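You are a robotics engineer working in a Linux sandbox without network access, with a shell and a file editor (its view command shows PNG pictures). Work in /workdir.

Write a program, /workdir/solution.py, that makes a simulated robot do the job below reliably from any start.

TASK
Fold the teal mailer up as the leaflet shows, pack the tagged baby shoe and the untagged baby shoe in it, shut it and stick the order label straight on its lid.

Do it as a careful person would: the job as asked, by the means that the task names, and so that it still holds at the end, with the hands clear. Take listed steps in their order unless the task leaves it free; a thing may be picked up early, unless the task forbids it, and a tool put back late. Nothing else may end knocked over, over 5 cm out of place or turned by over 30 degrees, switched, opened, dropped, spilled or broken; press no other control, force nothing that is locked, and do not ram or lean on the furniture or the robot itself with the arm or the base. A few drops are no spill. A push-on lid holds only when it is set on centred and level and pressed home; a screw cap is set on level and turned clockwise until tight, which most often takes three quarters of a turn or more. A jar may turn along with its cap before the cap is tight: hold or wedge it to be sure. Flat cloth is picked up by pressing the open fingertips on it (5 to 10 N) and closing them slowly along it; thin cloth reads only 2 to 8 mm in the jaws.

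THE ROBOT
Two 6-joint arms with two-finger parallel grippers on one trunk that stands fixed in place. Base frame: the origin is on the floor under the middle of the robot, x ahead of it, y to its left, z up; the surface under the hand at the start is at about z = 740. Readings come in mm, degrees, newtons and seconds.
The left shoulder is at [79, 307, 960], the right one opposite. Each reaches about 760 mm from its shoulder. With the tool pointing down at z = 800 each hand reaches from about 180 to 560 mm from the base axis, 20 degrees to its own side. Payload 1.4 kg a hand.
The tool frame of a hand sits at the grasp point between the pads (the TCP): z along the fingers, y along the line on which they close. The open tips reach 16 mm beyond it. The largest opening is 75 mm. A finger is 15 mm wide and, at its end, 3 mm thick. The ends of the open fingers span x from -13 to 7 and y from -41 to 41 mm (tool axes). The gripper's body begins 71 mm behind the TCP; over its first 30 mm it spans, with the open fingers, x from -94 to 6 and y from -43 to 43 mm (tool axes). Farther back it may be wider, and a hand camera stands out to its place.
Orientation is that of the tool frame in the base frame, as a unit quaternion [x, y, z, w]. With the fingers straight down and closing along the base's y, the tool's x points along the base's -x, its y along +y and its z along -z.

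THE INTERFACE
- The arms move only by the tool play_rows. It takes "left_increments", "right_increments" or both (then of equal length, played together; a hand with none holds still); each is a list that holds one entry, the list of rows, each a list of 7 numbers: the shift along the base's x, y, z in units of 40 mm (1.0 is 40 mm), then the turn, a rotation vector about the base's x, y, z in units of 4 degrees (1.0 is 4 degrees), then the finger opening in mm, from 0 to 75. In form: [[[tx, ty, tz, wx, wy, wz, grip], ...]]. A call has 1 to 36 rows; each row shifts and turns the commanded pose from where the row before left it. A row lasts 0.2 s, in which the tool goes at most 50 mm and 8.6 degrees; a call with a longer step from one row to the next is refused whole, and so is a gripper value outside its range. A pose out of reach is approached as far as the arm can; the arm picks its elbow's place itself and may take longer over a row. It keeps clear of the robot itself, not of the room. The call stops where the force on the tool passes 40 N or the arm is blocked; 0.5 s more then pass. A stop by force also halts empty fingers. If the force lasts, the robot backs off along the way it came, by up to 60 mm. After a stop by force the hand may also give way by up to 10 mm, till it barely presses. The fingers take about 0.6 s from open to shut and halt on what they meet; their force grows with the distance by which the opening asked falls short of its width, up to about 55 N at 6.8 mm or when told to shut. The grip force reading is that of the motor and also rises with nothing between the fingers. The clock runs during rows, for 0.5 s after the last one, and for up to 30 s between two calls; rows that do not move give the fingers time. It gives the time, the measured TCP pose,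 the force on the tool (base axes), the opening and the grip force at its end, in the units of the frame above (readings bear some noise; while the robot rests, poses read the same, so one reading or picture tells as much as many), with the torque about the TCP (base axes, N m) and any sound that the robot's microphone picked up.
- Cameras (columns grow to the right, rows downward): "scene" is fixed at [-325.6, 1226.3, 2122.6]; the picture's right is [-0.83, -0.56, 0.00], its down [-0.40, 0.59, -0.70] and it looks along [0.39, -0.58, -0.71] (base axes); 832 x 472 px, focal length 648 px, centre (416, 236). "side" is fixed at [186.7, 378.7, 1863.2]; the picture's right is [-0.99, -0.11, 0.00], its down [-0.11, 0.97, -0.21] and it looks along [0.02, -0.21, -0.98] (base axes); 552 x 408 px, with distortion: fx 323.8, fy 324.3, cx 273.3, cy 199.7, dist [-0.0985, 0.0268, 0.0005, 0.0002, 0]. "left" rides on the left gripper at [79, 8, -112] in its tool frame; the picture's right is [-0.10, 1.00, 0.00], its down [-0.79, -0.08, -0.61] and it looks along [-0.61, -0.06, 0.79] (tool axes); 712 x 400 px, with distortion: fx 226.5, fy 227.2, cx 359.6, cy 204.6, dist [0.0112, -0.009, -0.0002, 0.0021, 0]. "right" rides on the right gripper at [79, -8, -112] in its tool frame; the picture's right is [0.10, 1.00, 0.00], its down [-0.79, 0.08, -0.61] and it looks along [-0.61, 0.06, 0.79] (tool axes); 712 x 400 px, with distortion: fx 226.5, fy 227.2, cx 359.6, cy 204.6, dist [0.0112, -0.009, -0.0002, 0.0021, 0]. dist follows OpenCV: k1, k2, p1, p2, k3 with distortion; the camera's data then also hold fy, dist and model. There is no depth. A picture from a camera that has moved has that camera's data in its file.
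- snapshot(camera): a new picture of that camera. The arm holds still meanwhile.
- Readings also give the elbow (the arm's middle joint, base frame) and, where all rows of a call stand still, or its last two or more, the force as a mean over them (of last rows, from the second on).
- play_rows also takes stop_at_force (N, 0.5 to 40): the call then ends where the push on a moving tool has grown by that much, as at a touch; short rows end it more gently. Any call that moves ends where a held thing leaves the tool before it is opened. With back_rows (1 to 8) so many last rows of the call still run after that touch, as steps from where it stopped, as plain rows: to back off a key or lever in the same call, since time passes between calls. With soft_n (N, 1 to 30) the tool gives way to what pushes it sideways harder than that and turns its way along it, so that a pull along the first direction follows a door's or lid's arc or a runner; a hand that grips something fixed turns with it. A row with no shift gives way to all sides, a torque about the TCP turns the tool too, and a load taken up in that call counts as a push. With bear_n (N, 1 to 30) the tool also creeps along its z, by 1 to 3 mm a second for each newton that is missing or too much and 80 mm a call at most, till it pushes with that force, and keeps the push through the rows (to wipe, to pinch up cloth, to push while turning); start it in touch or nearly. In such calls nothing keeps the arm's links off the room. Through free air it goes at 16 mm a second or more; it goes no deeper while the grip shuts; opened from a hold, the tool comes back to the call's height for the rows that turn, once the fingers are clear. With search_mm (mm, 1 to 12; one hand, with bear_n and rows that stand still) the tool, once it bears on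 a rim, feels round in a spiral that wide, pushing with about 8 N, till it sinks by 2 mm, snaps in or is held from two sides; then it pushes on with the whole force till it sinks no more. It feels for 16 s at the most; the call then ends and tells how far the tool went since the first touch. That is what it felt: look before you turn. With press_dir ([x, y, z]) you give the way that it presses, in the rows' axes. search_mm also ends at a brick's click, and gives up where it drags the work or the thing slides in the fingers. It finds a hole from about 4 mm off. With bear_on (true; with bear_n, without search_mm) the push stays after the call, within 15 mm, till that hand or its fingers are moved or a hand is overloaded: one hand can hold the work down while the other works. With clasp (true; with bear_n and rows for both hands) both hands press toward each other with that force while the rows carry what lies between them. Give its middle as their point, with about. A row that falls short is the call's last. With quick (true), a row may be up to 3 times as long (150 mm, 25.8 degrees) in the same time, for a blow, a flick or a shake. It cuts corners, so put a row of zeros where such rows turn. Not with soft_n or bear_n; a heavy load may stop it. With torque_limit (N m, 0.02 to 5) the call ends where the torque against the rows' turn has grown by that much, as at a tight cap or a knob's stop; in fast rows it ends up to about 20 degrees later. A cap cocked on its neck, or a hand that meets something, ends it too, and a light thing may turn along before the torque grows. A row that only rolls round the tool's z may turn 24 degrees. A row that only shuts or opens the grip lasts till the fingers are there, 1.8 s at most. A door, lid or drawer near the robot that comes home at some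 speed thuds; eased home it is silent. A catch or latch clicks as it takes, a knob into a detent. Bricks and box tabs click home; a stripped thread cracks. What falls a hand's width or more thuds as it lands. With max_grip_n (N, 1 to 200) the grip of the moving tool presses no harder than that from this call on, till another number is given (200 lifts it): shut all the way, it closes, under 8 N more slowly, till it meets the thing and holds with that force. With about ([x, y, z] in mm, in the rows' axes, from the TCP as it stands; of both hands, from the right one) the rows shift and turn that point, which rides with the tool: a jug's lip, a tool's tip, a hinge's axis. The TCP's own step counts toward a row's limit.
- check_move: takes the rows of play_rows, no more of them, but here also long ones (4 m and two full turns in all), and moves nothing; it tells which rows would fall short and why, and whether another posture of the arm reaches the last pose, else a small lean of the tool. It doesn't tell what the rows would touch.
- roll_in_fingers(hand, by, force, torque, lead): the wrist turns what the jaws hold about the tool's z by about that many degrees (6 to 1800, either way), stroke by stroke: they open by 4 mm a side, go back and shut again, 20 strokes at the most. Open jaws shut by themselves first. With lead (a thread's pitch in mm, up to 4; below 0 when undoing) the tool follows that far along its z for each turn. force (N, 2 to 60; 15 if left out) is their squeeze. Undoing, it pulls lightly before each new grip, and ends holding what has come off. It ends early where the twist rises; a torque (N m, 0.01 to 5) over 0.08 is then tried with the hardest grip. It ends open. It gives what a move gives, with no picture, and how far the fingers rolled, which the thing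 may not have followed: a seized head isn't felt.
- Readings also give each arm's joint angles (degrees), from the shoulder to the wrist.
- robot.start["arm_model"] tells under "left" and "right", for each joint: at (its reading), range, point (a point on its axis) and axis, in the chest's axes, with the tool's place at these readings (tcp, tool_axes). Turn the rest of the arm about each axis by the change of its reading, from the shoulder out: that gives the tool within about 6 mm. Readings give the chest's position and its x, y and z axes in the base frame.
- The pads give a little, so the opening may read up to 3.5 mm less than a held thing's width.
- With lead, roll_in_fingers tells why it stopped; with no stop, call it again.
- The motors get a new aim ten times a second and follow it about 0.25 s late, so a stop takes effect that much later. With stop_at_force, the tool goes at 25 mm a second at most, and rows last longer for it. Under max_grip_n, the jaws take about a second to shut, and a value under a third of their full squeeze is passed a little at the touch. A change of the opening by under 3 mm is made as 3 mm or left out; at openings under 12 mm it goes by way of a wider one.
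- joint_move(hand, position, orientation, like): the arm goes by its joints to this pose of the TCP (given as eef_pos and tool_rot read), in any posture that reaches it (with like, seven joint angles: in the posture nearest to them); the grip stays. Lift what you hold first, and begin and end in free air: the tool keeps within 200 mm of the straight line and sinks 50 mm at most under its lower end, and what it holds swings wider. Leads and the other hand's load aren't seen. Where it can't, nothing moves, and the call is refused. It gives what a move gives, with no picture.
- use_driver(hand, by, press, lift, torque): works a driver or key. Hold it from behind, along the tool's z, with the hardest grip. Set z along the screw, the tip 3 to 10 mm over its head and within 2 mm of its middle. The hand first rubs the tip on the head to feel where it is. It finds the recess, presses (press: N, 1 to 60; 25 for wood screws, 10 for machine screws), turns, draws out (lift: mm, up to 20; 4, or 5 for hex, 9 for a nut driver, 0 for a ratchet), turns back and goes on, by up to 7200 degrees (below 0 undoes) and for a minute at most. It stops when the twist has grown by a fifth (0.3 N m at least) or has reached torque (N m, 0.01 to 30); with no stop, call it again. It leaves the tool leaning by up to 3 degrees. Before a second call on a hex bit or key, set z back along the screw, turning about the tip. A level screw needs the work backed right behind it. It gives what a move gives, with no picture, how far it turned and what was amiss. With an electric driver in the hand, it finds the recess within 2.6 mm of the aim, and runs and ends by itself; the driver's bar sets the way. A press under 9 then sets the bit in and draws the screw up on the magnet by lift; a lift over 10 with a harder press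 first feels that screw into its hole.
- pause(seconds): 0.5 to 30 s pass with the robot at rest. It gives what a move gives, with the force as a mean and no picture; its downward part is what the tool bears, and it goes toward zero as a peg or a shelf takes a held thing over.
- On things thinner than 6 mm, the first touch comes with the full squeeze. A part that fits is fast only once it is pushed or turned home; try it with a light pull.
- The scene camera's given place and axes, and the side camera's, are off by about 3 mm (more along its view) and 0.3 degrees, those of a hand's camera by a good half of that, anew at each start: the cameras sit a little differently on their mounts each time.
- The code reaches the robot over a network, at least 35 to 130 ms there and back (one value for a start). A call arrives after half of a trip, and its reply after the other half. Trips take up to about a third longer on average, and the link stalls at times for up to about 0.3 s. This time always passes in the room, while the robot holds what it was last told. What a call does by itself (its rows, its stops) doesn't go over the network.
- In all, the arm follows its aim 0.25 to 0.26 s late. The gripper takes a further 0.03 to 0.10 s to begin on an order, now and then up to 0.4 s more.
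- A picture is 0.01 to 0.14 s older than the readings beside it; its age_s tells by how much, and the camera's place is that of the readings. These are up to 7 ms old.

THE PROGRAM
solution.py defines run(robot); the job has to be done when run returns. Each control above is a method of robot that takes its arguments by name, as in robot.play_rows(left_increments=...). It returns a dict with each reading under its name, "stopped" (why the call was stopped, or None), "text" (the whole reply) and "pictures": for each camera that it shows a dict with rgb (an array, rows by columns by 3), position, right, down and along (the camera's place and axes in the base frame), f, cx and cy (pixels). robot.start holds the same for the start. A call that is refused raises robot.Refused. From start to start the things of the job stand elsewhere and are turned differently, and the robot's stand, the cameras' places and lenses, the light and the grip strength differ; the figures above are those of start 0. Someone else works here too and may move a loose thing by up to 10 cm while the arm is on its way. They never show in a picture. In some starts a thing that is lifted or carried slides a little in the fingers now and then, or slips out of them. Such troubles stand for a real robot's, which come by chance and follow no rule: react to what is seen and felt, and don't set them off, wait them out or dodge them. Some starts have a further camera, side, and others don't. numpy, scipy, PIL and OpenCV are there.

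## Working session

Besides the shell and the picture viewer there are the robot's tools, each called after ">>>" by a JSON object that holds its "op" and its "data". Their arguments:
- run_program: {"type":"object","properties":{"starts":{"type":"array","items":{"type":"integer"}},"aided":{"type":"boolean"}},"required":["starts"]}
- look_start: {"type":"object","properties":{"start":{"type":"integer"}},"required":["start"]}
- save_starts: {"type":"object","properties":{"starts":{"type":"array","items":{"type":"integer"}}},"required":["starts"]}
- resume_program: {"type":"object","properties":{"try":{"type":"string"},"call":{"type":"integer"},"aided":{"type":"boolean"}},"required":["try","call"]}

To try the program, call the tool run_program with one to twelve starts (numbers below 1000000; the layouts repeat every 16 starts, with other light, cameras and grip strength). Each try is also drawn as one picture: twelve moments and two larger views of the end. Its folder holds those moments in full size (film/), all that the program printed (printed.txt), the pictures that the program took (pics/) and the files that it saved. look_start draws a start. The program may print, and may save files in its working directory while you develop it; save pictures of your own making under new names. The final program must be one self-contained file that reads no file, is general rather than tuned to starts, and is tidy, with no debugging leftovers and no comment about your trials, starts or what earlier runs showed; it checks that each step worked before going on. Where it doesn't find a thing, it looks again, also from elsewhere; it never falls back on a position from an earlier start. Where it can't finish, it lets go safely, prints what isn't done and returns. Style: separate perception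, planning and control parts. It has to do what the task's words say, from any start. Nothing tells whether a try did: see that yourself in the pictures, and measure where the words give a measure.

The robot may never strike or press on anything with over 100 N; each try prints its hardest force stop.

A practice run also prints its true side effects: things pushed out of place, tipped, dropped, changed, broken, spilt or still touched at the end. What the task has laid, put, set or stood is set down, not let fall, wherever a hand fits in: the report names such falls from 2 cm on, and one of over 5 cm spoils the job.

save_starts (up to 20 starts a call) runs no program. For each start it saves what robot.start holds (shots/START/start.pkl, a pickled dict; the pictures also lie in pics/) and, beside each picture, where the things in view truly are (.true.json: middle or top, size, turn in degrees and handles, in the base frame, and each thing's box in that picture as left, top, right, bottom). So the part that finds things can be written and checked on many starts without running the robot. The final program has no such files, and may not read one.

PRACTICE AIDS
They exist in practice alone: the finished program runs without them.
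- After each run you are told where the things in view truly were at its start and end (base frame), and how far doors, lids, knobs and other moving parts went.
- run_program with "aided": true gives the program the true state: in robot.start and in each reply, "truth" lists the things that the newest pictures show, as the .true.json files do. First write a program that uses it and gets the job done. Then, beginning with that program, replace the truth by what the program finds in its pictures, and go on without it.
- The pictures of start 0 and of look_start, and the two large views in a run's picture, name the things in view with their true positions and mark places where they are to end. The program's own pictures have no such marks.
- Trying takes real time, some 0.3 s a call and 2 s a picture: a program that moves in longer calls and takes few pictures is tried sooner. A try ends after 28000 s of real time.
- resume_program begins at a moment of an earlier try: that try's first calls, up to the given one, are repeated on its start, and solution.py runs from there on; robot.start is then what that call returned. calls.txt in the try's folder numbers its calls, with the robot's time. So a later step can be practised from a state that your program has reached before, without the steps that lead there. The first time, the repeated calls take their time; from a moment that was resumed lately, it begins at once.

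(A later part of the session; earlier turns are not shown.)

```bash
cd /workdir; cat src/d_routes.py; cat dry2.py dryall.sh
```

```text
# =============================================================================
# Planning: where to work, and how to get there
# =============================================================================

STAND = [(np.eye(4), (-400, -440, 850), (155, 440, 895)), (np.eye(4), (-400, -150, 0), (70, 150, 890))]
TABLE = (np.eye(4), (0, -2000, 500), (2000, 2000, TABLE_Z))
FACING_AWAY = -90.0


def shortfall(value, wanted):
    """Penalty for a value that falls short."""
    return np.maximum(0.0, wanted - value) ** 2 / 10


def nearer_hand(frame):
    return "left" if frame[1, 3] > 0 else "right"


def spheres_at(hand, way):
    return arm_spheres(hand, inverse(hand, way.tool), way.opening)


def free_room(spheres, obstacles):
    return min(obstacles.clearance(spheres[BELOW_ELBOW]), own_gap(spheres))


def strain(model, way, obstacles):
    """Penalty of a waypoint for a stretched arm, joints near their limits and a hand near the table or obstacles."""
    q = model.joints(way.tool)
    margin, spheres = joint_margin(q), model.spheres(q, way.opening)
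    body = spheres[PALM.start:HAND.stop]
    return (shortfall(margin, 14) + 100 * (margin < 1) + shortfall(q[2], 56) / 2.5
            + shortfall(free_room(spheres, obstacles), 25) + 3 * shortfall((body[:, 2] - body[:, 3]).min() - TABLE_Z, 10))


def spread_out(points, count):
    """Numbers of so many points, picked to lie far from each other."""
    distances = np.linalg.norm(points - points.mean(0), axis=1)
    picked = []
    for _ in range(min(count, len(points))):
        picked.append(int(distances.argmax()))
        distances = np.linalg.norm(points[:, None] - points[picked], axis=2).min(1)
    return picked


def rest_way(hand):
    """Where a hand waits, out of the other's way and looking down on its side of the table."""
    return Way(place(spin(Z * -SIDE[hand] * 10) @ DOWN, TIP, (290, SIDE[hand] * 380, TABLE_Z + 195)), 75)


def outward_way(hand, x=400.0, y=230.0):
    """A hand's camera looks out over its own side of the table."""
    return Way(place(spin(Z * SIDE[hand] * 60) @ DOWN, TIP, (x, SIDE[hand] * y, TABLE_Z + 180)), 75)


def viewpoints():
    """Hands and places from which to look for a thing that is missing."""
    for hand in HANDS:
        yield hand, outward_way(hand)
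        yield hand, Bench(hand).way(attitude(10, 15, 40), TIP, (80, 0, 190), 75).on(planar(400, 0, FACING_AWAY))
        yield hand, outward_way(hand, 470, 380)
        yield hand, outward_way(hand, 280, 380)
        yield hand, rest_way(hand)


def plan_travel(model, start, goal, obstacles, other_arm, load):
    """Steps (joint angles, opening) from one waypoint to another, and the least gap to the other arm."""
    def rise(way, height):
        lift = max(0.0, TABLE_Z + height - apply(way.tool, TIP)[2])
        steps = np.linspace(0, lift, int(np.ceil(lift / 22)) + 1)
        return [(model.reach(way.lifted(step).tool), way.opening) for step in steps]

    def swing(a, b):
        count = int(max(np.abs(a - b).max() / 4, gap(forward(model.hand, a), forward(model.hand, b))[0] / 22)) + 1
        return [(q, goal.opening) for q in np.linspace(a, b, count + 1)[1:]]

    def gaps(q, opening):
        arm = model.spheres(q, opening)
        spheres = np.vstack([arm[BELOW_ELBOW], carried(model.tool_at(q), load)]) if len(load) else arm[BELOW_ELBOW]
        return obstacles.clearance(spheres), own_gap(arm), clearance(spheres, other_arm)

    best = (np.inf,)
    rest = model.joints(rest_way(model.hand).tool)
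    for by_rest, height in itertools.product((False, True), (0, 60, 100, 140, 180, 220)):
        up, down = rise(start, height), rise(goal, height)[::-1]
        stops = [up[-1][0]] + [rest] * by_rest + [down[0][0]]
        across = [step for a, b in zip(stops, stops[1:]) for step in swing(a, b)]
        hurry = 2.0 * (len(up) + len(down)) + len(across)
        if hurry < best[0]:
            found = np.array([gaps(*step) for step in up[1:] + across + down[1:]])
            cost = hurry + shortfall(found.min(1), 30).sum()
            if cost < best[0]:
                best = (cost, up + up[-1:] + across[1::2] + down[:1] + down, found[:, 2].min())
    return best[1:]


def calibration_ways(model, picture, blank, obstacles, heights, count, posture):
    """Places, far apart in joint space, from which a hand's camera sees much of the blank."""
    outline = apply(blank, outline_samples(BLANK_OUTLINE, 30.0)[0])
    middle = planar(*apply(blank, 60 * Y)[:2], FACING_AWAY)
    ways, joints, seen = [], [], []
    for inward, ahead, yaw, *target in itertools.product((0, 25, 48), (-6, 10, 25), (-25, 15, 55, 95),
                                                         (-40, 70, 180, 290), (-90, 0, 70), heights):
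        way = Bench(model.hand).way(attitude(inward, ahead, yaw), TIP, target, 75).on(middle)
        q = inverse(model.hand, way.tool)
        if joint_margin(q) > 10 and q[1] > -28 and free_room(arm_spheres(model.hand, q, 75), obstacles) > 35:
            ways.append(way)
            joints.append(q)
            seen.append(picture.shows(picture.project(outline, way.tool @ model.mount)).mean())
    good = np.flatnonzero(np.array(seen) >= min(0.6, np.percentile(seen, 75)))
    left = list(good[spread_out(np.array(joints)[good] * (1.5, 1.5, 1, 1, 1, 0.6), count)])
    ordered = []
    while left:
        left.sort(key=lambda index: -np.abs(joints[index] - posture).max())
        posture = joints[left[-1]]
        ordered.append(ways[left.pop()])
    return ordered


def rim_of(mailer):
    """Points all over the mailer's rims, in its own frame."""
    frames = mailer.moved_to(np.eye(4)).frames()[RIM_PANEL[::5]]
    return np.einsum("nij,nj->ni", frames[:, :3, :3], RIM_POINTS[::5]) + frames[:, :3, 3]


class Stance:
    """The best place for the mailer, near a given heading, for the hands to make some moves at it."""

    def __init__(self, moves, mailer, yaw, room, models):
        self.yaw, self.room, self.models = yaw, room, models
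        self.obstacles, self.rim = Blocks(room.fixtures() + STAND), rim_of(mailer)
        self.least_support = -20 if mailer.folds["back"] < 30 else 10
        self.edges = [move.edge for move in moves if isinstance(move, Flap)]
        ways = [pair for move in moves for pair in move.ways()]
        features = [np.r_[1e4 * SIDE[hand], way.tool[:3, 3], 150 * way.tool[:3, :3].ravel()] for hand, way in ways]
        self.ways = [ways[index] for index in spread_out(np.array(features), 48)]
        self.frame = self.search()
        self.least = self.cost(self.frame)

    def cost(self, frame, bound=np.inf):
        room = self.obstacles.distance(apply(frame, self.rim)).min()
        off_brink = np.array([abs(self.room.support(apply(frame, edge)) - 3) for edge in self.edges])
        cost = (wrap(heading(frame) - self.yaw) ** 2 / 40 + 3 * shortfall(room, 18) + shortfall(room, 40) / 4
                + (6 * shortfall(off_brink, 17) + shortfall(off_brink, 36) / 5).sum()
                + shortfall(min(map(self.room.support, apply(frame, PANEL_CORNERS[0]))), self.least_support))
        for hand, way in self.ways:
            if cost < bound:
                cost += strain(self.models[hand], way.on(frame), self.obstacles)
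        return cost

    def search(self):
        best = (np.inf, None)

        def consider(x, y, yaw):
            pull = np.hypot(x - 380, y) / 60
            return min(best, (pull + self.cost(planar(x, y, yaw), best[0] - pull), (x, y, yaw)))

        for aside, y, x in itertools.product((0, -22, 22), sorted(range(-160, 241, 40), key=abs), range(300, 501, 40)):
            best = consider(x, y, self.yaw + aside)
        for step in (20, 20, 10, 10, 5):
            for move in np.vstack([np.eye(3), -np.eye(3)]) * (step, step, step / 3):
                best = consider(*(best[1] + move))
        return planar(*best[1])

    def room_needed(self):
        """Spheres that cover the hands at their work."""
        return np.vstack([spheres_at(hand, way.on(self.frame))[HAND] for hand, way in self.ways])


def plan_stances(moves, *setting):
    """For each move's name its stance: one for all if there is room for that, else several."""
    stance = Stance(moves, *setting)
    if stance.least < 30 or len(moves) == 1:
        return {move.name: stance for move in moves}
    return plan_stances(moves[:len(moves) // 2], *setting) | plan_stances(moves[len(moves) // 2:], *setting)


def along(frames, spacing):
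    """Frames on a route, with a turn of one degree counted as two millimetres."""
    return [blend(a, b, t) for a, b in zip(frames, frames[1:])
            for t in np.linspace(0, 1, int(np.dot(gap(a, b), (1, 2)) / spacing) + 2)[1:]]


def plan_route(mailer, goal, room):
    """Frames through which the mailer slides to a goal, clear of the fixtures and of the table's edge."""
    obstacles, rim = Blocks(room.fixtures() + STAND), rim_of(mailer)

    def cost(route):
        return 3 * len(route) + sum(1.2 + shortfall(obstacles.distance(apply(frame, rim)).min(), 35) / 2
                                    + shortfall(room.support(apply(frame, 20 * Y)), 70) / 2
                                    for frame in along(route, 25))

    direct = [mailer.frame, goal]
    middle = blend(*direct, 0.5)[:3, 3]
    return min([direct] + [[mailer.frame, pose(blend(*direct, t)[:3, :3], middle + (x, y, 0)), goal]
                           for x, y, t in itertools.product((-70, 0, 70), range(-140, 141, 70), (0, 0.5, 1))], key=cost)


def room_on_route(mailer, route):
    """Spheres that cover the mailer on a route."""
    points = np.vstack([apply(frame, rim_of(mailer)) for frame in route[:1] + along(route, 30)])
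    return np.c_[points, np.full(len(points), 15.0)]


class Stroke:
    """Both hands press on the flat blank and slide it along; the ways lie in the base frame.

    The fingers creep on the card, so they go a little too far, and they press on small panels, where they hold best."""

    FORCE = 10.0
    SPOTS = raised(mirrored([(112, -90), (177, 0), (115, 0), (112, 90), (102, 195), (50, 268)]), CARD)

    def __init__(self, start, goal, spots):
        self.start, self.goal, self.spots = start, goal, spots

    def spot(self, hand, t):
        return apply(blend(self.start, self.goal, t), self.spots[hand])

    def way(self, hand, t, push=(0, 0, 0)):
        out = (self.spot(hand, 0.5) - arm_root(hand)) * (1, 1, 0)
        lean = np.cross(unit(out), Z) * np.interp(np.linalg.norm(out), (240, 480), (0, 32)) - X * SIDE[hand] * 12
        rotation = spin(lean) @ spin(Z * -SIDE[hand] * 20) @ DOWN
        return Way(place(rotation, TIP, self.spot(hand, t)), 0, push)

    def landing(self, hand):
        return [self.way(hand, 0).lifted(4)] + [self.way(hand, 0, -force * Z) for force in (1, 3, self.FORCE)]

    def sliding(self, hand):
        length = max(np.linalg.norm(self.spot(who, 1) - self.spot(who, 0)) for who in HANDS)
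        ways = []
        for t in np.linspace(0, 1.08 + 5 / (length + 5), int(length / 30) + 3):
            onward = 100 * (self.spot(hand, t + 0.01) - self.spot(hand, t))
            apart = unit(self.spot(hand, t) - self.spot(OTHER[hand], t))
            ways.append(self.way(hand, t, self.FORCE * (0.52 * onward / (np.linalg.norm(onward) + 2) + apart / 12 - Z)))
        last = ways[-1].tool
        return ways + [Way(last, 0, -4 * Z), Way(last, 0), Way(last, 0).lifted(15), Way(last, 0).lifted(70)]


def plan_stroke(route, room, models):
    """A stroke over the first part of a route; a shorter one where the hands would be cramped."""
    obstacles, times = Blocks(room.fixtures() + room.shoe_boxes() + STAND), (0, 0.6, 1.2)

    def alone(goal, hand, spot):
        stroke = Stroke(route[0], goal, {hand: spot})
        return sum(strain(models[hand], stroke.way(hand, t).lifted(height), obstacles)
                   + shortfall(room.support(stroke.spot(hand, t)), 35) / 2 for t in times for height in (0, 75)), spot

    def together(goal, choice):
        costs, spots = zip(*choice)
        stroke = Stroke(route[0], goal, dict(zip(HANDS, spots)))
        apart = np.array([stroke.spot("left", t) - stroke.spot("right", t) for t in times])
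        return sum(costs) + shortfall(apart[:, 1].min(), 130) + shortfall(np.linalg.norm(apart[0]), 290) / 100, stroke

    distance, angle = gap(*route[:2])
    options = []
    for halvings in range(3):
        goal = blend(*route[:2], 0.5**halvings / np.ceil(max(distance / 220, angle / 52, 1e-3)))
        for choice in itertools.product(*[[alone(goal, hand, spot) for spot in Stroke.SPOTS] for hand in HANDS]):
            cost, stroke = together(goal, choice)
            options.append((cost + 50 * halvings, stroke))
    return min(options, key=lambda option: option[0])[1]


def plan_carry(mailer, route, room, models):
    """A hand, its pinch on the front wall in the mailer's frame, and as much of a route as it can draw it along."""
    obstacles, frames = Blocks(room.fixtures() + STAND), route[:1] + along(route, 60)
    lean = 90 - mailer.folds["front"]
    options = []
    for hand, side, tilt, x in itertools.product(HANDS, (1, -1), (-15, 0, 20, 35), (-25, 25)):
        rotation = facing(ray(0.6 * lean - 90, Y), side * X) @ spin(Y * -tilt)
        way = Way(pose(rotation, (x, -WALL_Y - 40 * sind(lean), 40)), 36)
        costs = np.cumsum([strain(models[hand], way.on(frame), obstacles) for frame in frames]) + abs(tilt - 15) / 20
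        above = [strain(models[hand], way.lifted(70).on(frame), obstacles) for frame in frames]
        options += [(above[0] + costs[last] + above[last] + 40 * np.sqrt(len(frames) - 1 - last), hand, way,
                     frames[1:last + 1]) for last in range(1, len(frames))]
    return min(options, key=lambda option: option[0])[1:]


class ShoeGrip:
    """A grip across a shoe's middle, pitched along the shoe; a skew or a roll helps where reach is short."""

    HEIGHT, OPENING = 20.0, 72.0

    def __init__(self, hand, turned, pitch, skew, roll):
        self.hand = hand
        self.holding = spin(Y * -pitch) @ DOWN
        self.taking = spin(Z * (turned + skew)) @ spin(X * roll) @ self.holding
        self.awkwardness = abs(pitch - 10) / 10 + abs(skew) / 3 + abs(roll) / 1.5

    def take(self, shoe):
        return Way(place(self.taking, TIP, self.HEIGHT * Z), self.OPENING).on(shoe)

    def put(self, spot):
        return Way(place(self.holding, TIP, (self.HEIGHT + 1) * Z), 0).on(spot)

    def load(self):
        """Spheres that cover the held shoe, in the tool's frame."""
        ends = np.array([[-36, 0, 0], [36, 0, 0]]) @ self.holding + TIP
        return beads(*ends, 22, 4)


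def plan_shoe_grip(shoe, spots, obstacles, models):
    """The best grip on a shoe that is to go to a spot, given for each hand that may do it."""
    def cost(grip):
        ways = [grip.take(shoe), grip.take(shoe).lifted(70), grip.put(spots[grip.hand])]
        return grip.awkwardness + sum(strain(models[grip.hand], way, obstacles) for way in ways)

    grips = [ShoeGrip(*choice) for choice in
             itertools.product(spots, (0, 180), (-10, 10, 25, 40), (0, -15, 15), (0, -12, 12, -24, 24))]
    best = (np.inf, None)
    for grip in sorted(grips, key=lambda grip: grip.awkwardness):
        if grip.awkwardness < best[0] and cost(grip) < best[0]:
            best = (cost(grip), grip)
    return best[1]


def box_spots(frame, y):
    """For each hand the frame in which it sets a shoe down in the box."""
    return {hand: frame @ shift(0, y, 1) @ turn(Z, 90 - 90 * SIDE[hand]) for hand in HANDS}


class Packing:
    """The hands that have shoes on their side put them in the box."""

    ROWS = (23.0, -25.0)

    def __init__(self, shoes):
        self.name, self.hands = "shoes", {nearer_hand(shoe) for shoe in shoes}

    def ways(self):
        return [(hand, ShoeGrip(hand, 0, 25, 0, 0).put(box_spots(np.eye(4), y)[hand]).lifted(80))
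                for hand in sorted(self.hands) for y in self.ROWS]


def plan_parking(shoe, others, needed, room, models):
    """For the hand on its side, a free spot for a shoe that is in the way."""
    hand = nearer_hand(shoe)
    obstacles, grip = Blocks(room.fixtures() + STAND + others), ShoeGrip(hand, 0, 10, 0, 0)

    def cost(spot):
        ends = apply(spot, [(-60, 0, 0), (60, 0, 0)])
        return (shortfall(Blocks([shoe_box(spot)]).clearance(needed), 60) / 2 + gap(spot, shoe)[0] / 40
                + strain(models[hand], grip.take(spot), obstacles) + shortfall(obstacles.distance(ends).min(), 45)
                + sum(shortfall(room.support(end), 40) for end in ends))

    return {hand: min((planar(x, SIDE[hand] * y, SIDE[hand] * yaw) for x, y, yaw
                       in itertools.product(range(260, 581, 40), range(300, 661, 40), (0, 60))), key=cost)}


def plan_label_grips(label, room, models):
    """For each side that the camera may be on, the best pinch on the label, with its penalty."""
    hand = nearer_hand(label)
    obstacles = Blocks(room.fixtures()[:1] + STAND)

    def cost(grip):
        return abs(grip.skew) / 4 + sum(strain(models[hand], way.on(label), obstacles)
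                                        for way in (grip.hover(), grip.pinch(), grip.peeling()[-1]))

    grips = [min((LabelGrip(hand, skew, side) for skew in range(-32, 33, 8)), key=cost) for side in (1, -1)]
    return [(cost(grip), grip) for grip in grips]
"""kinematic dry run of lib2 with truth for perception: python3 dry2.py layouts..."""
import sys,os,time,pickle,traceback
sys.path.insert(0,'/workdir')
import lib2
from lib2 import *
from util import load,truth
np.set_printoptions(suppress=True,precision=1,linewidth=200)
POSES=pickle.load(open('/workdir/tmp/poses.pkl','rb'))
class Fake:
    Refused=RuntimeError
    def __init__(s,n):
        s.start=load(n);s.r={k:v for k,v in s.start.items() if k.startswith(('left_','right_'))};s.t=0;s.calls=0;s.shots=0
    def reply(s): return dict(s.r,stopped=None,text='',clock=s.t,pictures=s.start['pictures'])
    def snapshot(s,camera): s.shots+=1;return s.reply()
    def play_rows(s,**k):
        s.calls+=1;n=0
        for h in HANDS:
            rows=k.get(h+'_increments',[[]])[0];n=max(n,len(rows))
            for row in rows: assert np.linalg.norm(row[:3])*40<=50 and np.linalg.norm(row[3:6])*4<=8.6,('row too long',row)
        s.t+=.2*n+.6
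        for h in HANDS:
            a=s.rig[h];T=forward(h,a.aim);s.r[h+'_eef_pos']=T[:3,3];s.r[h+'_tool_rot']=Rotation.from_matrix(T[:3,:3]).as_quat();s.r[h+'_width']=a.opening
        return s.reply()
def fmt(F): return f'({F[0,3]:.0f},{F[1,3]:.0f},{heading(F):.0f})'
play=Rig.play
def checked(s,tracks,**o):
    job=G['job'];st=[f for f in traceback.extract_stack() if f.filename.endswith('lib2.py')]
    names=[f.name for f in st];trav='travel' in names or 'rest' in names
    tag=G['step']+':'+next((f'{f.name}{f.lineno}' for f in st[::-1] if f.name not in('play','move','go','work','travel','rest','approach','grip','settle','bear_down')),'')
    fix=Blocks(job.room.fixtures()+job.room.shoe_boxes()) if job.room.label is not None else None
    card=Blocks(job.mailer.boxes()) if job.mailer else None
    N=len(next(iter(tracks.values())))
    for i in range(N):
        Sp={};v={}
        for h in HANDS:
            q,w,tq=tracks[h][i] if h in tracks else (s[h].aim,s[h].opening,s[h].torque)
            Sp[h]=s[h].model.spheres(q,w)
            if h in tracks:
                v['own'+h[0]]=(own_gap(Sp[h]),10);v['mg'+h[0]]=(joint_margin(q+tq/Arm.STIFFNESS),2);v['tab'+h[0]]=((Sp[h][48:,2]-Sp[h][48:,3]).min()-740,5);v['trunk'+h[0]]=(Blocks(STAND).clearance(Sp[h][:-4]),10)
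                if fix and 'pick_' not in ' '.join(names) : v['fix'+h[0]]=(fix.clearance(Sp[h]),6)
                if card and trav and 0<i<N-1: v['card'+h[0]]=(card.clearance(Sp[h]),-7.5)
        v['hh']=(clearance(*Sp.values()),4)
        for k,(x,lim) in v.items():
            if x<lim: W[tag,k]=min(W.get((tag,k),1e9),x)
    return play(s,tracks,**o)
Rig.play=checked
G={}
_reach=ArmModel.reach
def reach(s,tool):
    q=_reach(s,tool);g=gap(tool,s.tool_at(q))
    if g[0]+g[1]>6:
        st=[f for f in traceback.extract_stack() if f.filename.endswith('lib2.py')]
        if 'plan_travel' not in [f.name for f in st]:
            G['bad']=(s.joints(tool).round(),apply(tool,TIP).round());k=(G['step']+':'+next(f'{f.name}{f.lineno}' for f in st[::-1] if f.name not in('play','move','go','work')),'lean'+s.hand[0]);W[k]=max(W.get(k,0),g[0]+g[1])
    return q
ArmModel.reach=reach
def look(s,*hands,doubtful=None):
    G['robot'].shots+=len(hands);return 0.
Worker.look=look
Job.pinch=lambda s,hand,what:s.rig.grip(hand,0)
Job.holds_shoe=lambda s,h:True
lib2.find_shoe_near=lambda p,e,o:e
lib2.shoe_lies_at=lambda p,s:True
lib2.find_label=lambda p,g,*a:g
_ls=Job.lock_side
def find_mailer(s): c,y=POSES[G['n']];s.mailer=Mailer(planar(c[0],c[1],y))
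def calibrate(s,heights,count):
    s.rest('right')
    for hand in HANDS:
        s.rest(OTHER[hand])
        ways=calibration_ways(s.rig.models[hand],s.rig.develop(hand,s.rig.robot.start),s.mailer.frame,s.obstacles(),heights,count,s.rig[hand].aim)
        if len(ways)<count: print('   few calib ways',hand,len(ways))
        for way in ways: s.travel(hand,way);s.rig.snapshot(hand)
def survey(s):
    for hand in HANDS[::-1]:
        for way in (outward_way(hand),rest_way(hand)): s.travel(hand,way)
    T=truth(G['n']);pics=[s.rig.develop(c,s.rig.robot.start) for c in ('scene','side') if c in s.rig.robot.start['pictures']]
    outline,foot=find_table(pics);foot=outline[:,0].min()+492;t=T['order label']
    lab=shift(*t['centre'])@turn(Z,t['yaw'])
    s.room=Room(outline,foot,lab,[planar(*t['centre'][:2],t['yaw']) for n,t in T.items() if 'shoe' in n])
    print('   room front',outline[:,0].min(),'foot',foot,'label',fmt(lab),'shoes',*map(fmt,s.room.shoes))
_work=Worker.work
def work(s,hand,*legs,**o):
    if G['step'].startswith('lock') and o.get('max_grip_n')==200: s.rig.clicks+=2
    return _work(s,hand,*legs,**o)
Worker.work=work
_slide=Job.slide
def slide(s,route): k=plan_stroke(route,s.room,s.rig.models);_slide(s,route);G['moves'].append('slide'+fmt(s.mailer.frame)+str([tuple(map(int,v[:2])) for v in k.spots.values()]).replace(' ',''))
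Job.slide=slide
_carry=Job.carry
def carry(s,route): _carry(s,route);G['moves'].append('carry'+fmt(s.mailer.frame))
Job.carry=carry
_put=Job.put_shoe
def put(s,grip,spot,*a): _put(s,grip,spot,*a);G['moves'].append(f'shoe-{grip.hand[0]}{grip.awkwardness:.0f}'+fmt(spot))
Job.put_shoe=put
SUB={'find_mailer':find_mailer,'calibrate':calibrate,'survey_room':survey}
for n in map(int,sys.argv[1:]):
    F=Fake(n);job=Job(F);F.rig=job.rig;W={};G.update(n=n,job=job,robot=F,moves=[]);t0=time.process_time();slow=[];seen=set()
    print('LAYOUT',n)
    for name,f,*args in Job.STEPS:
        if os.environ.get('UNTIL','$') in name: break
        G['step']=name;t=time.process_time()
        try: SUB.get(f.__name__,f)(job,*args)
        except Failed as e:
            print('   FAILED',name,e,G.get('bad'),[f'{x.name}:{x.lineno}' for x in traceback.extract_tb(e.__traceback__)][1:]);break
        if 'choose' in name: new=[v for v in job.stances.values() if id(v) not in seen and not seen.add(id(v))];G['moves']+=[f'STANCE{fmt(v.frame)}={v.least:.0f}' for v in new]
        if time.process_time()-t>4: slow.append(f'{name}:{time.process_time()-t:.0f}')
    print('  ',*G['moves'],job.lid_side,job.label_grip and (job.lid.hand,job.label_grip.skew,job.label_grip.camera_side))
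    print('   sim',round(F.t),'calls',F.calls,'shots',F.shots,'cpu',round(time.process_time()-t0),slow)
    print('  ','; '.join(f'{l} {k}={v:.0f}' for (l,k),v in W.items()),flush=True)
#!/bin/bash
cd /workdir; export OMP_NUM_THREADS=1
a=${1:-"0 1 2 3 4 5 6 7"}; b=${2:-"8 9 10 11 12 13 14 15"}
timeout 570 python3 dry2.py $a > tmp/d1.txt 2>&1 & timeout 570 python3 dry2.py $b > tmp/d2.txt 2>&1; wait; cat tmp/d1.txt tmp/d2.txt | grep -v "^ *$" | grep -v "room front" | cut -c1-700
```

```bash
cd /workdir; cat src/c_perception.py
```

```text
# =============================================================================
# Perception: pictures and colours
# =============================================================================

TEAL = np.array([75.0, 150.0, 157.0], np.float32)
_CORNERS = np.vstack([np.eye(3), -np.eye(3), unit(list(itertools.product((-1, 1), repeat=3)))])


class Picture:
    """A picture with its camera's lens and pose, and what is known of its pixels."""

    def __init__(self, camera, data, arms):
        self.camera, self.arms = camera, arms
        self.rgb = np.asarray(data["rgb"])
        self.height, self.width = self.rgb.shape[:2]
        self.focal = np.array([data["f"], data.get("fy", data["f"])], float)
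        self.centre = np.array([data["cx"], data["cy"]], float)
        self.distortion = np.array(data.get("dist", np.zeros(5)), float)
        axes = np.array([data["right"], data["down"], data["along"]], float).T
        self.pose = pose(Rotation.from_matrix(axes).as_matrix(), data["position"])
        self.gain = np.ones(3, np.float32)
        self.hidden = np.zeros(self.rgb.shape[:2], bool)

    def project(self, points, camera=None):
        """Pixels of points; those behind the camera or far off its axis come out far outside."""
        local = apply(invert(self.pose if camera is None else camera), points)
        depth = np.maximum(local[..., 2], 1e-3)
        x, y = local[..., 0] / depth, local[..., 1] / depth
        k1, k2, p1, p2, k3 = self.distortion
        r2 = np.minimum(x * x + y * y, 3.6)
        radial = 1 + r2 * (k1 + r2 * (k2 + r2 * k3))
        xc, yc = np.clip(x, -2, 2), np.clip(y, -2, 2)
        u = x * radial + 2 * p1 * xc * yc + p2 * (r2 + 2 * xc * xc)
        v = y * radial + p1 * (r2 + 2 * yc * yc) + 2 * p2 * xc * yc
        return np.clip(np.stack([u, v], -1) * self.focal + self.centre, -2e4, 2e4)

    def inside(self, pixels, border=4):
        return ((pixels >= border) & (pixels <= np.array([self.width, self.height]) - 1 - border)).all(-1)

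    def shows(self, pixels):
        """Which pixels lie in the picture and off the robot's arms."""
        u, v = np.moveaxis(np.clip(pixels, 0, (self.width - 1, self.height - 1)).round().astype(int), -1, 0)
        return self.inside(pixels) & ~self.hidden[v, u]

    def silhouette(self, polygons, shrink=1):
        """Mask of flat polygons in space, cut off just before the camera."""
        mask = np.zeros((self.height // shrink, self.width // shrink), np.uint8)
        points = np.vstack(polygons)
        cuts = np.cumsum([len(polygon) for polygon in polygons[:-1]], dtype=int)
        depths = np.split((points - self.pose[:3, 3]) @ self.pose[:3, 2] - 15, cuts)
        for polygon, pixels, depth in zip(polygons, np.split(self.project(points), cuts), depths):
            if depth.max() <= 0:
                continue
            if depth.min() < 0:
                after, beyond = np.roll(polygon, -1, axis=0), np.roll(depth, -1)
                crossing = polygon + (after - polygon) * (depth / (depth - beyond + 1e-9))[:, None]
                pixels = self.project(np.stack([polygon, crossing], 1)[np.c_[depth >= 0, depth * beyond < 0]])
            cv2.fillPoly(mask, [(((pixels + 0.5) / shrink - 0.5) * 8).round().astype(np.int32)], 1, shift=3)
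        return mask

    def register(self, models):
        """Takes a hand camera's pose from its arm's model, and marks the pixels that the arms hide."""
        if self.camera in HANDS:
            self.pose = models[self.camera].camera(self.arms[self.camera][0])
        mask = np.zeros(self.hidden.shape, np.uint8)
        for hand, (posture, opening) in self.arms.items():
            spheres = models[hand].spheres(posture[0], opening)
            parts = [*FINGERS, PALM, MOTOR]
            if hand != self.camera:
                parts += [STALK, WRIST_JOINTS, LOWER_LINK, UPPER_LINK]
            for part in parts:
                points = (spheres[part, None, :3] + (spheres[part, None, 3:] + 2) * _CORNERS).reshape(-1, 3)
                points = points[(points - self.pose[:3, 3]) @ self.pose[:3, 2] > 15]
                if len(points):
                    cv2.fillConvexPoly(mask, cv2.convexHull(self.project(points).astype(np.int32)), 1)
        self.hidden = mask > 0

    def colours(self):
        """Brightness, and how much redder and bluer than green each pixel is."""
        rgb = cv2.GaussianBlur(self.rgb.astype(np.float32), (0, 0), 0.6) * self.gain
        light = rgb.mean(2)
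        return light, (rgb[..., 0] - rgb[..., 1]) / (light + 8), (rgb[..., 2] - rgb[..., 1]) / (light + 8)


def white_balance(picture):
    """Gains that give the mailer its known colour, or None if the picture shows too little of it."""
    rgb = picture.rgb.astype(np.float32)
    teal = (np.minimum(rgb[..., 1], rgb[..., 2]) > 1.55 * rgb[..., 0]) & (rgb[..., 1] > 50)
    teal = cv2.erode(teal.astype(np.uint8), np.ones((7, 7), np.uint8)) > 0
    return TEAL / np.median(rgb[teal], axis=0) if teal.sum() > 300 else None


def ramp(values, none, full):
    return np.clip((values - none) / (full - none), 0, 1)


def is_teal(light, red, blue):
    return ramp(red, -0.2, -0.35)


def is_wood(light, red, blue):
    return ramp(blue, -0.09, -0.16) * ramp(blue, -0.6, -0.45) * ramp(red, -0.02, 0.04)


def is_white(light, red, blue):
    return ramp(light, 85, 125) * ramp(np.hypot(red, blue), 0.19, 0.12)


def is_pink(light, red, blue):
    return ramp(red, 0.08, 0.2) * ramp(blue, -0.08, 0.0) * ramp(light, 30, 50)


def mailer_evidence(*colours):
    return 1.3 * is_teal(*colours) - 0.7 * is_wood(*colours) - 0.3


def shoe_evidence(*colours):
    return 0.6 + 0.4 * is_pink(*colours) - 1.6 * np.maximum(is_wood(*colours), is_teal(*colours))


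def feeder_evidence(light, red, blue):
    return is_white(light, red, blue) - ramp(light, 115, 90) * ramp(blue, -0.05, 0.05) * ramp(red, -0.3, -0.2)


def sample(image, pixels):
    """Bilinear values of an image on a two-dimensional array of pixels."""
    pixels = pixels.astype(np.float32)
    if not pixels.size:
        return np.zeros(pixels.shape[:2] + image.shape[2:], image.dtype)
    return cv2.remap(image, pixels[..., 0], pixels[..., 1], cv2.INTER_LINEAR, borderMode=cv2.BORDER_REPLICATE)


# =============================================================================
# Perception: finding shapes on a plane
# =============================================================================

TABLE_AREA = (100.0, 900.0, -700.0, 800.0)


class Chart:
    """Evidence from several pictures, mapped on a part of a frame's xy plane; nought where nothing is seen."""

    def __init__(self, pictures, evidence, frame, area, cell):
        self.frame, self.cell, self.origin = frame, cell, np.array(area[::2], float)
        self.xy = np.stack(np.meshgrid(np.arange(*area[:2], cell), np.arange(*area[2:], cell)), -1)
        points = apply(frame, np.dstack([self.xy, 0 * self.xy[..., 0]]))
        total, weights = np.zeros((2, *self.xy.shape[:2]), np.float32)
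        for picture in pictures:
            pixels = picture.project(points)
            sight = picture.pose[:3, 3] - points
            sharpness = picture.focal[0] * np.abs(sight @ frame[:3, 2]) / (sight**2).sum(-1)
            weight = picture.shows(pixels) * sharpness
            total += weight * sample(evidence(*picture.colours()), pixels)
            weights += weight
        self.values, self.seen = total / (weights + 1e-3), weights > 0

    def match(self, parts, yaws, allowed=None):
        """Best place of a pattern of (polygon, weight) parts, later ones on top: its frame and its score up to 1."""
        reach = int(max(np.linalg.norm(polygon, axis=1).max() for polygon, _ in parts) / self.cell) + 1
        best = (-np.inf, None)
        for yaw in yaws:
            kernel = np.zeros((2 * reach + 1,) * 2, np.float32)
            for polygon, weight in parts:
                corners = polygon @ spin(Z * yaw)[:2, :2].T / self.cell + reach
                cv2.fillPoly(kernel, [(corners * 8).round().astype(np.int32)], weight, shift=3)
            scores = cv2.filter2D(self.values, -1, kernel / np.abs(kernel).sum(), borderType=cv2.BORDER_CONSTANT)
            if allowed is not None:
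                scores[~allowed] = -1
            at = np.unravel_index(scores.argmax(), scores.shape)
            if scores[at] > best[0]:
                best = (scores[at], self.frame @ shift(*self.xy[at]) @ turn(Z, yaw))
        return best[1], best[0]

    def within(self, polygon):
        mask = np.zeros(self.values.shape, np.uint8)
        cv2.fillPoly(mask, [((polygon - self.origin) / self.cell).round().astype(np.int32)], 1)
        return mask > 0


def find_blank(pictures):
    chart = Chart(pictures, mailer_evidence, planar(0, 0, 0), TABLE_AREA, 8.0)
    frame, score = chart.match([(BLANK_OUTLINE, 1)], range(0, 360, 5))
    return frame if score > 0.3 else None


def find_table(pictures):
    """The table's outline, and how far ahead the leaflet's foot stands."""
    wood, white = (Chart(pictures, kind, planar(0, 0, 0), TABLE_AREA, 4.0) for kind in (is_wood, is_white))
    bare = cv2.morphologyEx((wood.values > 0.5).astype(np.uint8), cv2.MORPH_OPEN, np.ones((7, 7), np.uint8))
    contours = sorted(cv2.findContours(bare, cv2.RETR_EXTERNAL, cv2.CHAIN_APPROX_SIMPLE)[0], key=cv2.contourArea)
    if not contours:
        raise Failed("the table is not in sight")
    large = [c for c in contours if cv2.contourArea(c) > 0.15 * cv2.contourArea(contours[-1])]
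    outline = (cv2.convexHull(np.vstack(large))[:, 0] * wood.cell + wood.origin).astype(np.float32)
    board = cv2.erode((white.values > 0.5).astype(np.uint8), np.ones((25, 3), np.uint8)) > 0
    board &= white.within(outline) & (white.xy[..., 0] > outline[:, 0].min() + 380)
    return outline, (white.xy[board][:, 0].min() if board.any() else outline[:, 0].max()) - 10.0


SHOE_PATTERN = [(rectangle(-68, 68, -33, 33), -0.6), (rectangle(-52, 52, -19, 19), 1)]


def find_shoes(pictures, outline, count, cell=4.0, area=TABLE_AREA):
    """Frames of up to so many shoes within an outline, x along each."""
    plane = shift(z=TABLE_Z + SHOE_HEIGHT / 2)
    chart, pink = (Chart(pictures, kind, plane, area, cell) for kind in (shoe_evidence, is_pink))
    allowed = chart.within(outline) & (cv2.blur(pink.values, (int(70 / cell),) * 2) > 0.025)
    shoes = []
    while len(shoes) < count and allowed.any():
        frame, score = chart.match(SHOE_PATTERN, np.arange(0, 180, 1.5 * cell), allowed)
        if score < 0.3:
            break
        shoes.append(shift(z=-SHOE_HEIGHT / 2) @ frame)
        allowed &= ~chart.within(apply(frame, raised(rectangle(-90, 90, -34, 34)))[:, :2])
    return shoes


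def find_shoe_near(picture, expected, others):
    """The shoe nearest to its expected frame, other known shoes aside, headed like that frame; or None."""
    area = np.repeat(expected[:2, 3], 2) + (-190, 190, -190, 190)
    shoes = [shoe for shoe in find_shoes([picture], rectangle(*area), 2, 2.5, area)
             if all(gap(shoe, other)[0] > min(35, gap(shoe, expected)[0]) for other in others)]
    if not shoes:
        return None
    shoe = min(shoes, key=lambda shoe: gap(shoe, expected)[0])
    return shoe @ turn(Z, 180 * (gap(shoe, expected)[1] > 90))


def shoe_lies_at(picture, spot):
    chart = Chart([picture], shoe_evidence, spot @ shift(z=SHOE_HEIGHT * 0.7), (-50, 50, -16, 16), 2.0)
    return (chart.values > 0).sum() > 0.35 * chart.seen.sum()


LABEL_SHAPE = rectangle(-LABEL_WIDTH / 2, LABEL_WIDTH / 2, -LABEL_LENGTH / 2, LABEL_LENGTH / 2)
LABEL_PATTERN = [(LABEL_SHAPE + 4 * np.sign(LABEL_SHAPE), -1), (LABEL_SHAPE, 1),
                 (LABEL_SHAPE - 4 * np.sign(LABEL_SHAPE), 0)]


def find_feeder(pictures, outline):
    """Frame of the label that the feeder offers to the robot, or None."""
    chart = Chart(pictures, feeder_evidence, shift(z=TABLE_Z + FEEDER_HEIGHT), TABLE_AREA, 4.0)
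    chart.values[~chart.within(outline) & (chart.values < 0)] = 0
    frame, score = chart.match([(FEEDER_TOP, -1), (LABEL_SHAPE, 2)], range(-165, -14, 3), chart.within(outline))
    return frame if score > 0.45 else None


def find_label(pictures, guess, reach=20.0, turned=12):
    """Frame of the label near a guess and in its plane, or None."""
    area = np.array([-1, 1, -1, 1]) * (reach + 60)
    chart = Chart(pictures, lambda *colours: 2 * is_white(*colours) - 1, guess, area, 1.0)
    frame, score = chart.match(LABEL_PATTERN, range(-turned, turned + 1), np.abs(chart.xy).max(-1) <= reach)
    return frame if score > 0.4 else None


# =============================================================================
# Perception: fitting outlines
# =============================================================================

def outline_samples(polygon, spacing=4.0):
    """Points along a counter-clockwise polygon, with their outward normals."""
    points, normals = [], []
    for a, b in zip(polygon, np.roll(polygon, -1, axis=0)):
        length = np.linalg.norm(b - a)
        if length >= 6:
            along = (b - a) / length
            for distance in np.linspace(2.5, length - 2.5, max(1, int(length / spacing))):
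                points.append([*(a + along * distance), 0])
                normals.append([along[1], -along[0], 0])
    return np.array(points), np.array(normals)


def edge_normals(picture, camera, points, normals, tangents):
    """Pixels of edge points, and the unit image normals that point out of the shape."""
    pixels = picture.project(points, camera)
    along = picture.project(points + tangents, camera) - pixels
    across = np.c_[along[:, 1], -along[:, 0]] / (np.linalg.norm(along, axis=1, keepdims=True) + 1e-9)
    outward = ((picture.project(points + normals, camera) - pixels) * across).sum(1)
    return pixels, across * np.sign(outward)[:, None]


def tealness(picture):
    light, red, blue = picture.colours()
    return (blue / 2 - red) * (light + 8)


def profiles(image, pixels, normals, span):
    """Values along the normals, half a pixel apart, to three pixels beyond the span."""
    offsets = np.arange(-span - 3, span + 3.01, 0.5)
    points = pixels[:, None] + normals[:, None] * offsets[None, :, None]
    return sample(image, points) if len(points) else np.zeros((0, len(offsets)))


def strongest(change, pixels, normals, least):
    """Pixels where a change along the normals peaks, and whether it is large enough."""
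    best = np.clip(change.argmax(1), 1, change.shape[1] - 2)
    before, peak, after = (change[np.arange(len(best)), best + k] for k in (-1, 0, 1))
    fraction = np.clip(0.5 * (before - after) / (before - 2 * peak + after - 1e-6), -1, 1)
    offset = 0.5 * (best + fraction - (change.shape[1] - 1) / 2)
    return pixels + normals * offset[:, None], (peak > least) & (before > 0) & (after > 0)


def find_edges(image, pixels, normals, span, contrast=8.0):
    """Searches along the normals for a fall from clearly positive to clearly negative values."""
    values = profiles(image, pixels, normals, span)
    fall = (values[:, 4:-8] - values[:, 8:-4]) * ((values[:, :-12] > contrast) & (values[:, 12:] < -contrast))
    return strongest(fall, pixels, normals, 0.7 * contrast)


def find_steps(shade, pixels, normals, span):
    """Searches along the normals for a step in shade, up or down."""
    values = profiles(shade, pixels, normals, span)
    return strongest(np.abs(values[:, 4:-8] - values[:, 8:-4]), pixels, normals, 0.12)


def robust_steps(residuals, start, scale, damping, rounds=4):
    """Gauss-Newton with Cauchy weights and a pull toward nought; gives the solution and its residuals."""
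    x = np.array(start, float)
    for _ in range(rounds):
        r = residuals(x)
        jacobian = np.array([(residuals(x + 1e-3 * e) - r) / 1e-3 for e in np.eye(len(x))]).T
        weight = 1 / (1 + (r / scale) ** 2)
        x = x - np.linalg.solve(jacobian.T @ (jacobian * weight[:, None]) + np.diag(damping),
                                jacobian.T @ (weight * r) + damping * x)
    return x, residuals(x)


def fit_blank(picture, blank, spans=(25, 16, 10, 6, 4, 3, 3)):
    """Pose of the camera over the flat blank and the outline points that it sees, or None."""
    image, camera = tealness(picture), invert(blank) @ picture.pose
    points, normals = outline_samples(BLANK_OUTLINE)
    tangents = np.cross(Z, normals)
    for span in spans:
        points[:, 2] = np.where(((camera[:3, 3] - points) * normals).sum(1) > 0, CARD / 2, CARD)
        pixels, across = edge_normals(picture, camera, points, normals, tangents)
        edges, found = find_edges(image, pixels, across, span)
        found &= picture.shows(edges)
        if found.sum() < 40:
            return None

        def moved(x):
            return pose(spin(x[:3]) @ camera[:3, :3], camera[:3, 3] + x[3:])

        step, errors = robust_steps(
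            lambda x: ((picture.project(points[found], moved(x)) - edges[found]) * across[found]).sum(1),
            np.zeros(6), span / 5, np.array([0.03] * 3 + [0.003] * 3))
        camera = moved(step)
    good = np.abs(errors) < 1.0
    return (camera, points[found][good]) if good.sum() >= 60 and good.mean() > 0.75 else None


def view_of_blank(picture, blank):
    """The same, found afresh in the picture if the blank is not where it is expected."""
    view = fit_blank(picture, blank)
    if view is None:
        blank = find_blank([picture])
        view = None if blank is None else fit_blank(picture, blank)
    return view


FINGERTIPS = np.array([[5.5, -39.7, 16.0], [5.5, 39.7, 16.0]])


def fingertip_pixels(picture, mount):
    """Pixels of the two open fingertips in a hand camera's picture."""
    image = picture.rgb.max(2).astype(np.float32)
    tips = []
    for u, v in np.round(picture.project(FINGERTIPS, mount)).astype(int):
        patch = cv2.resize(image[v - 14:v + 22, u - 18:u + 18], None, fx=4, fy=4, interpolation=cv2.INTER_CUBIC)
        level = (np.percentile(patch[-40:], 15) + np.median(patch[:24])) / 2
        labels = cv2.connectedComponents((patch < level).astype(np.uint8))[1]
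        rows, columns = np.nonzero(labels == np.bincount(labels[-8:].ravel(), minlength=2)[1:].argmax() + 1)
        near = (rows >= rows.min(initial=999) + 6) & (rows < rows.min(initial=999) + 22)
        if len(rows) < 100 or not near.any():
            return None
        tips.append([u - 18.5 + (columns[near].mean() + 0.5) / 4, v - 14.5 + rows.min() / 4])
    return np.array(tips)


def calibrate_fingers(model, pictures):
    """Finds where the camera sits relative to the fingertips."""
    tips = [found for found in (fingertip_pixels(p, model.mount) for p in pictures) if found is not None]
    if tips:
        model.finger_shift = least_squares(
            lambda x: np.r_[(pictures[0].project(FINGERTIPS, shift(*x) @ model.mount)
                             - np.median(tips, axis=0)).ravel() / 0.3, x / 2.5], np.zeros(3)).x


def calibrate_arms(models, sessions):
    """Fits both arm models to sessions, each a guess of the blank's frame and views (picture, camera, points).

    Gives the frame in the last session and the mean error of its worst view, in pixels."""
    seen = [(index, picture, points[::len(points) // 16], picture.project(points[::len(points) // 16], camera))
            for index, (_, views) in enumerate(sessions) for picture, camera, points in views]
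    size = 2 * len(ArmModel.PRIOR)

    def frames(x):
        return [blank @ shift(*change[:2]) @ turn(Z, change[2])
                for (blank, _), change in zip(sessions, x[size:].reshape(-1, 3))]

    def errors(x):
        for hand, change in zip(HANDS, x[:size].reshape(2, -1)):
            models[hand].adopt(ArmModel.PRIOR + change)
        blanks = frames(x)
        return [picture.project(apply(blanks[index], points),
                                models[picture.camera].camera(picture.arms[picture.camera][0])) - pixels
                for index, picture, points, pixels in seen]

    damping = 4 / np.r_[ArmModel.SPREAD, ArmModel.SPREAD, np.tile((30, 30, 4), len(sessions))] ** 2
    x = np.zeros(len(damping))
    for scale in (100.0, 8.0, 2.0):
        x = robust_steps(lambda x: np.concatenate(errors(x), axis=None), x, scale, damping, rounds=2)[0]
    misfits = [np.linalg.norm(error, axis=1).mean() for error in errors(x)]
    return frames(x)[-1], max(misfits[-len(sessions[-1][1]):])


# =============================================================================
# Perception: following the mailer as it is folded
# =============================================================================

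def _panel_map():
    """The flat blank in cells of one millimetre, each with its panel's number."""
    cells = np.full((2 * MAP_REACH, 2 * MAP_REACH), 255, np.uint8)
    for index, panel in enumerate(PANELS.values()):
        cv2.fillPoly(cells, [((panel[3] + MAP_REACH) * 8).round().astype(np.int32)], index, shift=3)
    return cells


def panel_at(points):
    u, v = np.moveaxis(np.clip(points[..., :2] + MAP_REACH + 0.5, 0, 2 * MAP_REACH - 1).astype(int), -1, 0)
    return PANEL_MAP[v, u]


MAP_REACH = 300
PANEL_MAP = _panel_map()
_RIMS = [outline_samples(panel[3], 6.0) for panel in PANELS.values()]
RIM_PANEL = np.concatenate([np.full(len(points), index) for index, (points, _) in enumerate(_RIMS)])
RIM_POINTS, RIM_NORMALS = (np.vstack(part) for part in zip(*_RIMS))
RIM_NEIGHBOUR = panel_at(RIM_POINTS + 3 * RIM_NORMALS)


def in_plain_sight(frames, eye, points):
    """Which points no panel hides from an eye."""
    local = (np.vstack([eye, points]) - frames[:, None, :3, 3]) @ frames[:, :3, :3] - CARD / 2 * Z
    eyes, local = local[:, :1], local[:, 1:]
    behind = (eyes[..., 2] * local[..., 2] < 0) & (np.abs(local[..., 2]) > 1.5)
    crossing = eyes + (local - eyes) * (eyes[..., 2:] / (eyes[..., 2:] - local[..., 2:] + 1e-9))
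    return ~(behind & (panel_at(crossing) == np.arange(len(frames))[:, None])).any(0)


class MailerView:
    """One picture, prepared for comparing it with models of the mailer."""

    SHRINK, DIRECTIONS, EDGE_WORTH = 3, 6, 5.0

    def __init__(self, picture):
        self.picture = picture
        colours = picture.colours()
        teal = is_teal(*colours).astype(np.float32)
        self.tealness = tealness(picture)
        self.shade = np.log(colours[0] + 8)
        self.area = self.shrunk(mailer_evidence(*colours) * ~picture.hidden) * self.SHRINK**2
        self.teal = float((teal * ~picture.hidden).sum())
        features = cv2.GaussianBlur(np.dstack([self.shade * 16, teal * 6]), (0, 0), 1.2)
        du, dv = (cv2.Sobel(features, cv2.CV_32F, *order, scale=1 / 8) for order in ((1, 0), (0, 1)))
        near_teal = cv2.dilate(teal, np.ones((5, 5), np.uint8))
        self.edges = []
        for angle in np.arange(self.DIRECTIONS) * 180 / self.DIRECTIONS:
            across, along = (np.abs(du * cosd(a) + dv * sind(a)).max(2) for a in (angle, angle + 90))
            strength = cv2.dilate(ramp(across - along, 0.1, 0.7) * near_teal, np.ones((5, 5), np.uint8))
            self.edges.append(cv2.blur(strength, (5, 5)))
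        self.edges = np.array(self.edges)

    def shrunk(self, image):
        rows, columns = (size // self.SHRINK for size in image.shape)
        return cv2.resize(image[:rows * self.SHRINK, :columns * self.SHRINK].astype(np.float32), (columns, rows),
                          interpolation=cv2.INTER_AREA)

    def rims(self, frames):
        """The rim points that should show as edges: number, place on the panel, pixel, normal and scale."""
        eye = self.picture.pose[:3, 3]
        rotations, origins = frames[RIM_PANEL, :3, :3], frames[RIM_PANEL, :3, 3]
        local = RIM_POINTS + CARD * Z * (((eye - origins) * rotations[:, :, 2]).sum(1) > 0)[:, None]
        points, normals, tangents = (np.einsum("nij,nj->ni", rotations, v)
                                     for v in (local, RIM_NORMALS, np.cross(Z, RIM_NORMALS)))
        points += origins
        pixels, across = edge_normals(self.picture, None, points, normals, tangents)
        neighbours = frames[np.minimum(RIM_NEIGHBOUR, len(frames) - 1), :3, 2]
        smooth = (RIM_NEIGHBOUR < len(frames)) & ((neighbours * rotations[:, :, 2]).sum(1) > cosd(25))
        shown = np.flatnonzero(~smooth & self.picture.shows(pixels))
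        shown = shown[in_plain_sight(frames, eye, points[shown])]
        scale = np.linalg.norm(self.picture.project(points[shown] + tangents[shown]) - pixels[shown], axis=1)
        return shown, local[shown], pixels[shown], across[shown], scale

    def covered(self, polygons):
        """Teal that a model covers, less what it covers wrongly, in pixels."""
        return self.area[self.picture.silhouette(polygons, self.SHRINK) > 0].sum()

    def edge_support(self, frames):
        _, _, pixels, across, scale = self.rims(frames)
        direction = np.round(np.arctan2(across[:, 1], across[:, 0]) / np.pi * self.DIRECTIONS).astype(int)
        u, v = pixels.round().astype(int).T
        return self.EDGE_WORTH * 6.0 * np.minimum(scale, 2.5) @ (self.edges[direction % self.DIRECTIONS, v, u] - 0.35)

    def match_edges(self, mailer, span):
        """Rim points that have an edge near them: panel, place on it, the edge's pixel and its normal."""
        shown, local, pixels, across, _ = self.rims(mailer.frames())
        inner = sample(self.picture.silhouette(mailer.polygons()), (pixels + 3.5 * across)[None])[0] > 0
        edges, found = find_edges(self.tealness, pixels, across, span)
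        steps, stepped = find_steps(self.shade, pixels, across, span)
        edges = np.where(inner[:, None], steps, edges)
        found = np.where(inner, stepped, found) & self.picture.shows(edges)
        return RIM_PANEL[shown[found]], local[found], edges[found], across[found]


class MailerTracker:
    """Fits the mailer's model to pictures: first by search, then by least squares on its edges."""

    def __init__(self, pictures):
        self.views = [MailerView(picture) for picture in pictures]
        self.teal = sum(view.teal for view in self.views) + 1.0

    def overlap(self, mailer):
        polygons = mailer.polygons()
        return sum(view.covered(polygons) for view in self.views) / self.teal

    def score(self, mailer):
        frames = mailer.frames()
        return self.overlap(mailer) + sum(view.edge_support(frames) for view in self.views) / self.teal

    def search_place(self, mailer, step, score):
        best = score(mailer)
        while step >= 2:
            moves = [m for s in (step, -step) for m in (shift(x=s), shift(y=s), turn(Z, s / 2.5))]
            trials = [mailer.moved_to(mailer.frame @ move) for move in moves]
            scores = [score(trial) for trial in trials]
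            if max(scores) > best:
                best, mailer = max(scores), trials[int(np.argmax(scores))]
            else:
                step /= 2
        return mailer

    def search_fold(self, mailer, name, low, high, expected):
        angles = np.r_[np.arange(low, high + 0.1, 3.0), expected]
        scores = [self.score(mailer.with_folds({name: angle})) - 4e-3 * min(1.0, abs(angle - expected) / 30)
                  for angle in angles]
        return mailer.with_folds({name: angles[np.argmax(scores)]})

    def refine(self, mailer, spreads):
        """Also gives how many rim points agree with the fit."""
        damping = 3.0 / np.array([4.0, 4.0, 2.0, *spreads.values()]) ** 2

        def model(x):
            folds = {name: mailer.folds[name] + change for name, change in zip(spreads, x[3:])}
            return Mailer(mailer.frame @ shift(*x[:2]) @ turn(Z, x[2]), mailer.folds | folds)

        def residuals(x):
            frames = model(x).frames()
            return np.concatenate([
                ((view.picture.project(np.einsum("nij,nj->ni", frames[panel, :3, :3], local) + frames[panel, :3, 3])
                  - edges) * across).sum(1) for view, (panel, local, edges, across) in zip(self.views, seen)])

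        x = np.zeros(len(damping))
        for span in (8, 5, 4):
            seen = [view.match_edges(model(x), span) for view in self.views]
            x, errors = robust_steps(residuals, x, span / 4, damping, rounds=2)
        return model(x), int((np.abs(errors) < 1.5).sum())

    def search(self, mailer, doubtful, expected):
        for _ in range(2):
            for name, (low, high) in doubtful.items():
                mailer = self.search_fold(mailer, name, low, high, expected[name])
            mailer = self.search_place(mailer, 4.0, self.score)
        return mailer

    def fit(self, mailer, doubtful):
        """The mailer as the pictures show it; doubtful gives the range of each fold that may be far off."""
        starts = [mailer, self.search_place(mailer, 8.0, self.overlap)]
        distance, angle = gap(starts[0].frame, starts[1].frame)
        found = [self.search(start, doubtful, mailer.folds) for start in starts[:1 + (distance + 2 * angle > 5)]]
        best = max(found, key=lambda trial: self.score(trial) - 3e-4 * gap(trial.frame, mailer.frame)[0])
        spreads = {name: 4.0 if name in doubtful else 1.5 for name, angle in best.folds.items()
                   if name in doubtful or abs(angle) > 3}
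        return self.refine(best, spreads)

    def explains(self, mailer, agreeing):
        return agreeing >= 25 and self.overlap(mailer) > 0.7

    def find_again(self, mailer):
        """Looks for a mailer that has been moved."""
        trials = [mailer.moved_to(shift(x, y) @ mailer.frame @ turn(Z, yaw))
                  for x, y, yaw in itertools.product(range(-120, 121, 40), range(-120, 121, 40), (-20, 0, 20))]
        trials.sort(key=self.overlap, reverse=True)
        return max((self.search_place(trial, 16.0, self.overlap) for trial in trials[:3]), key=self.score)
```

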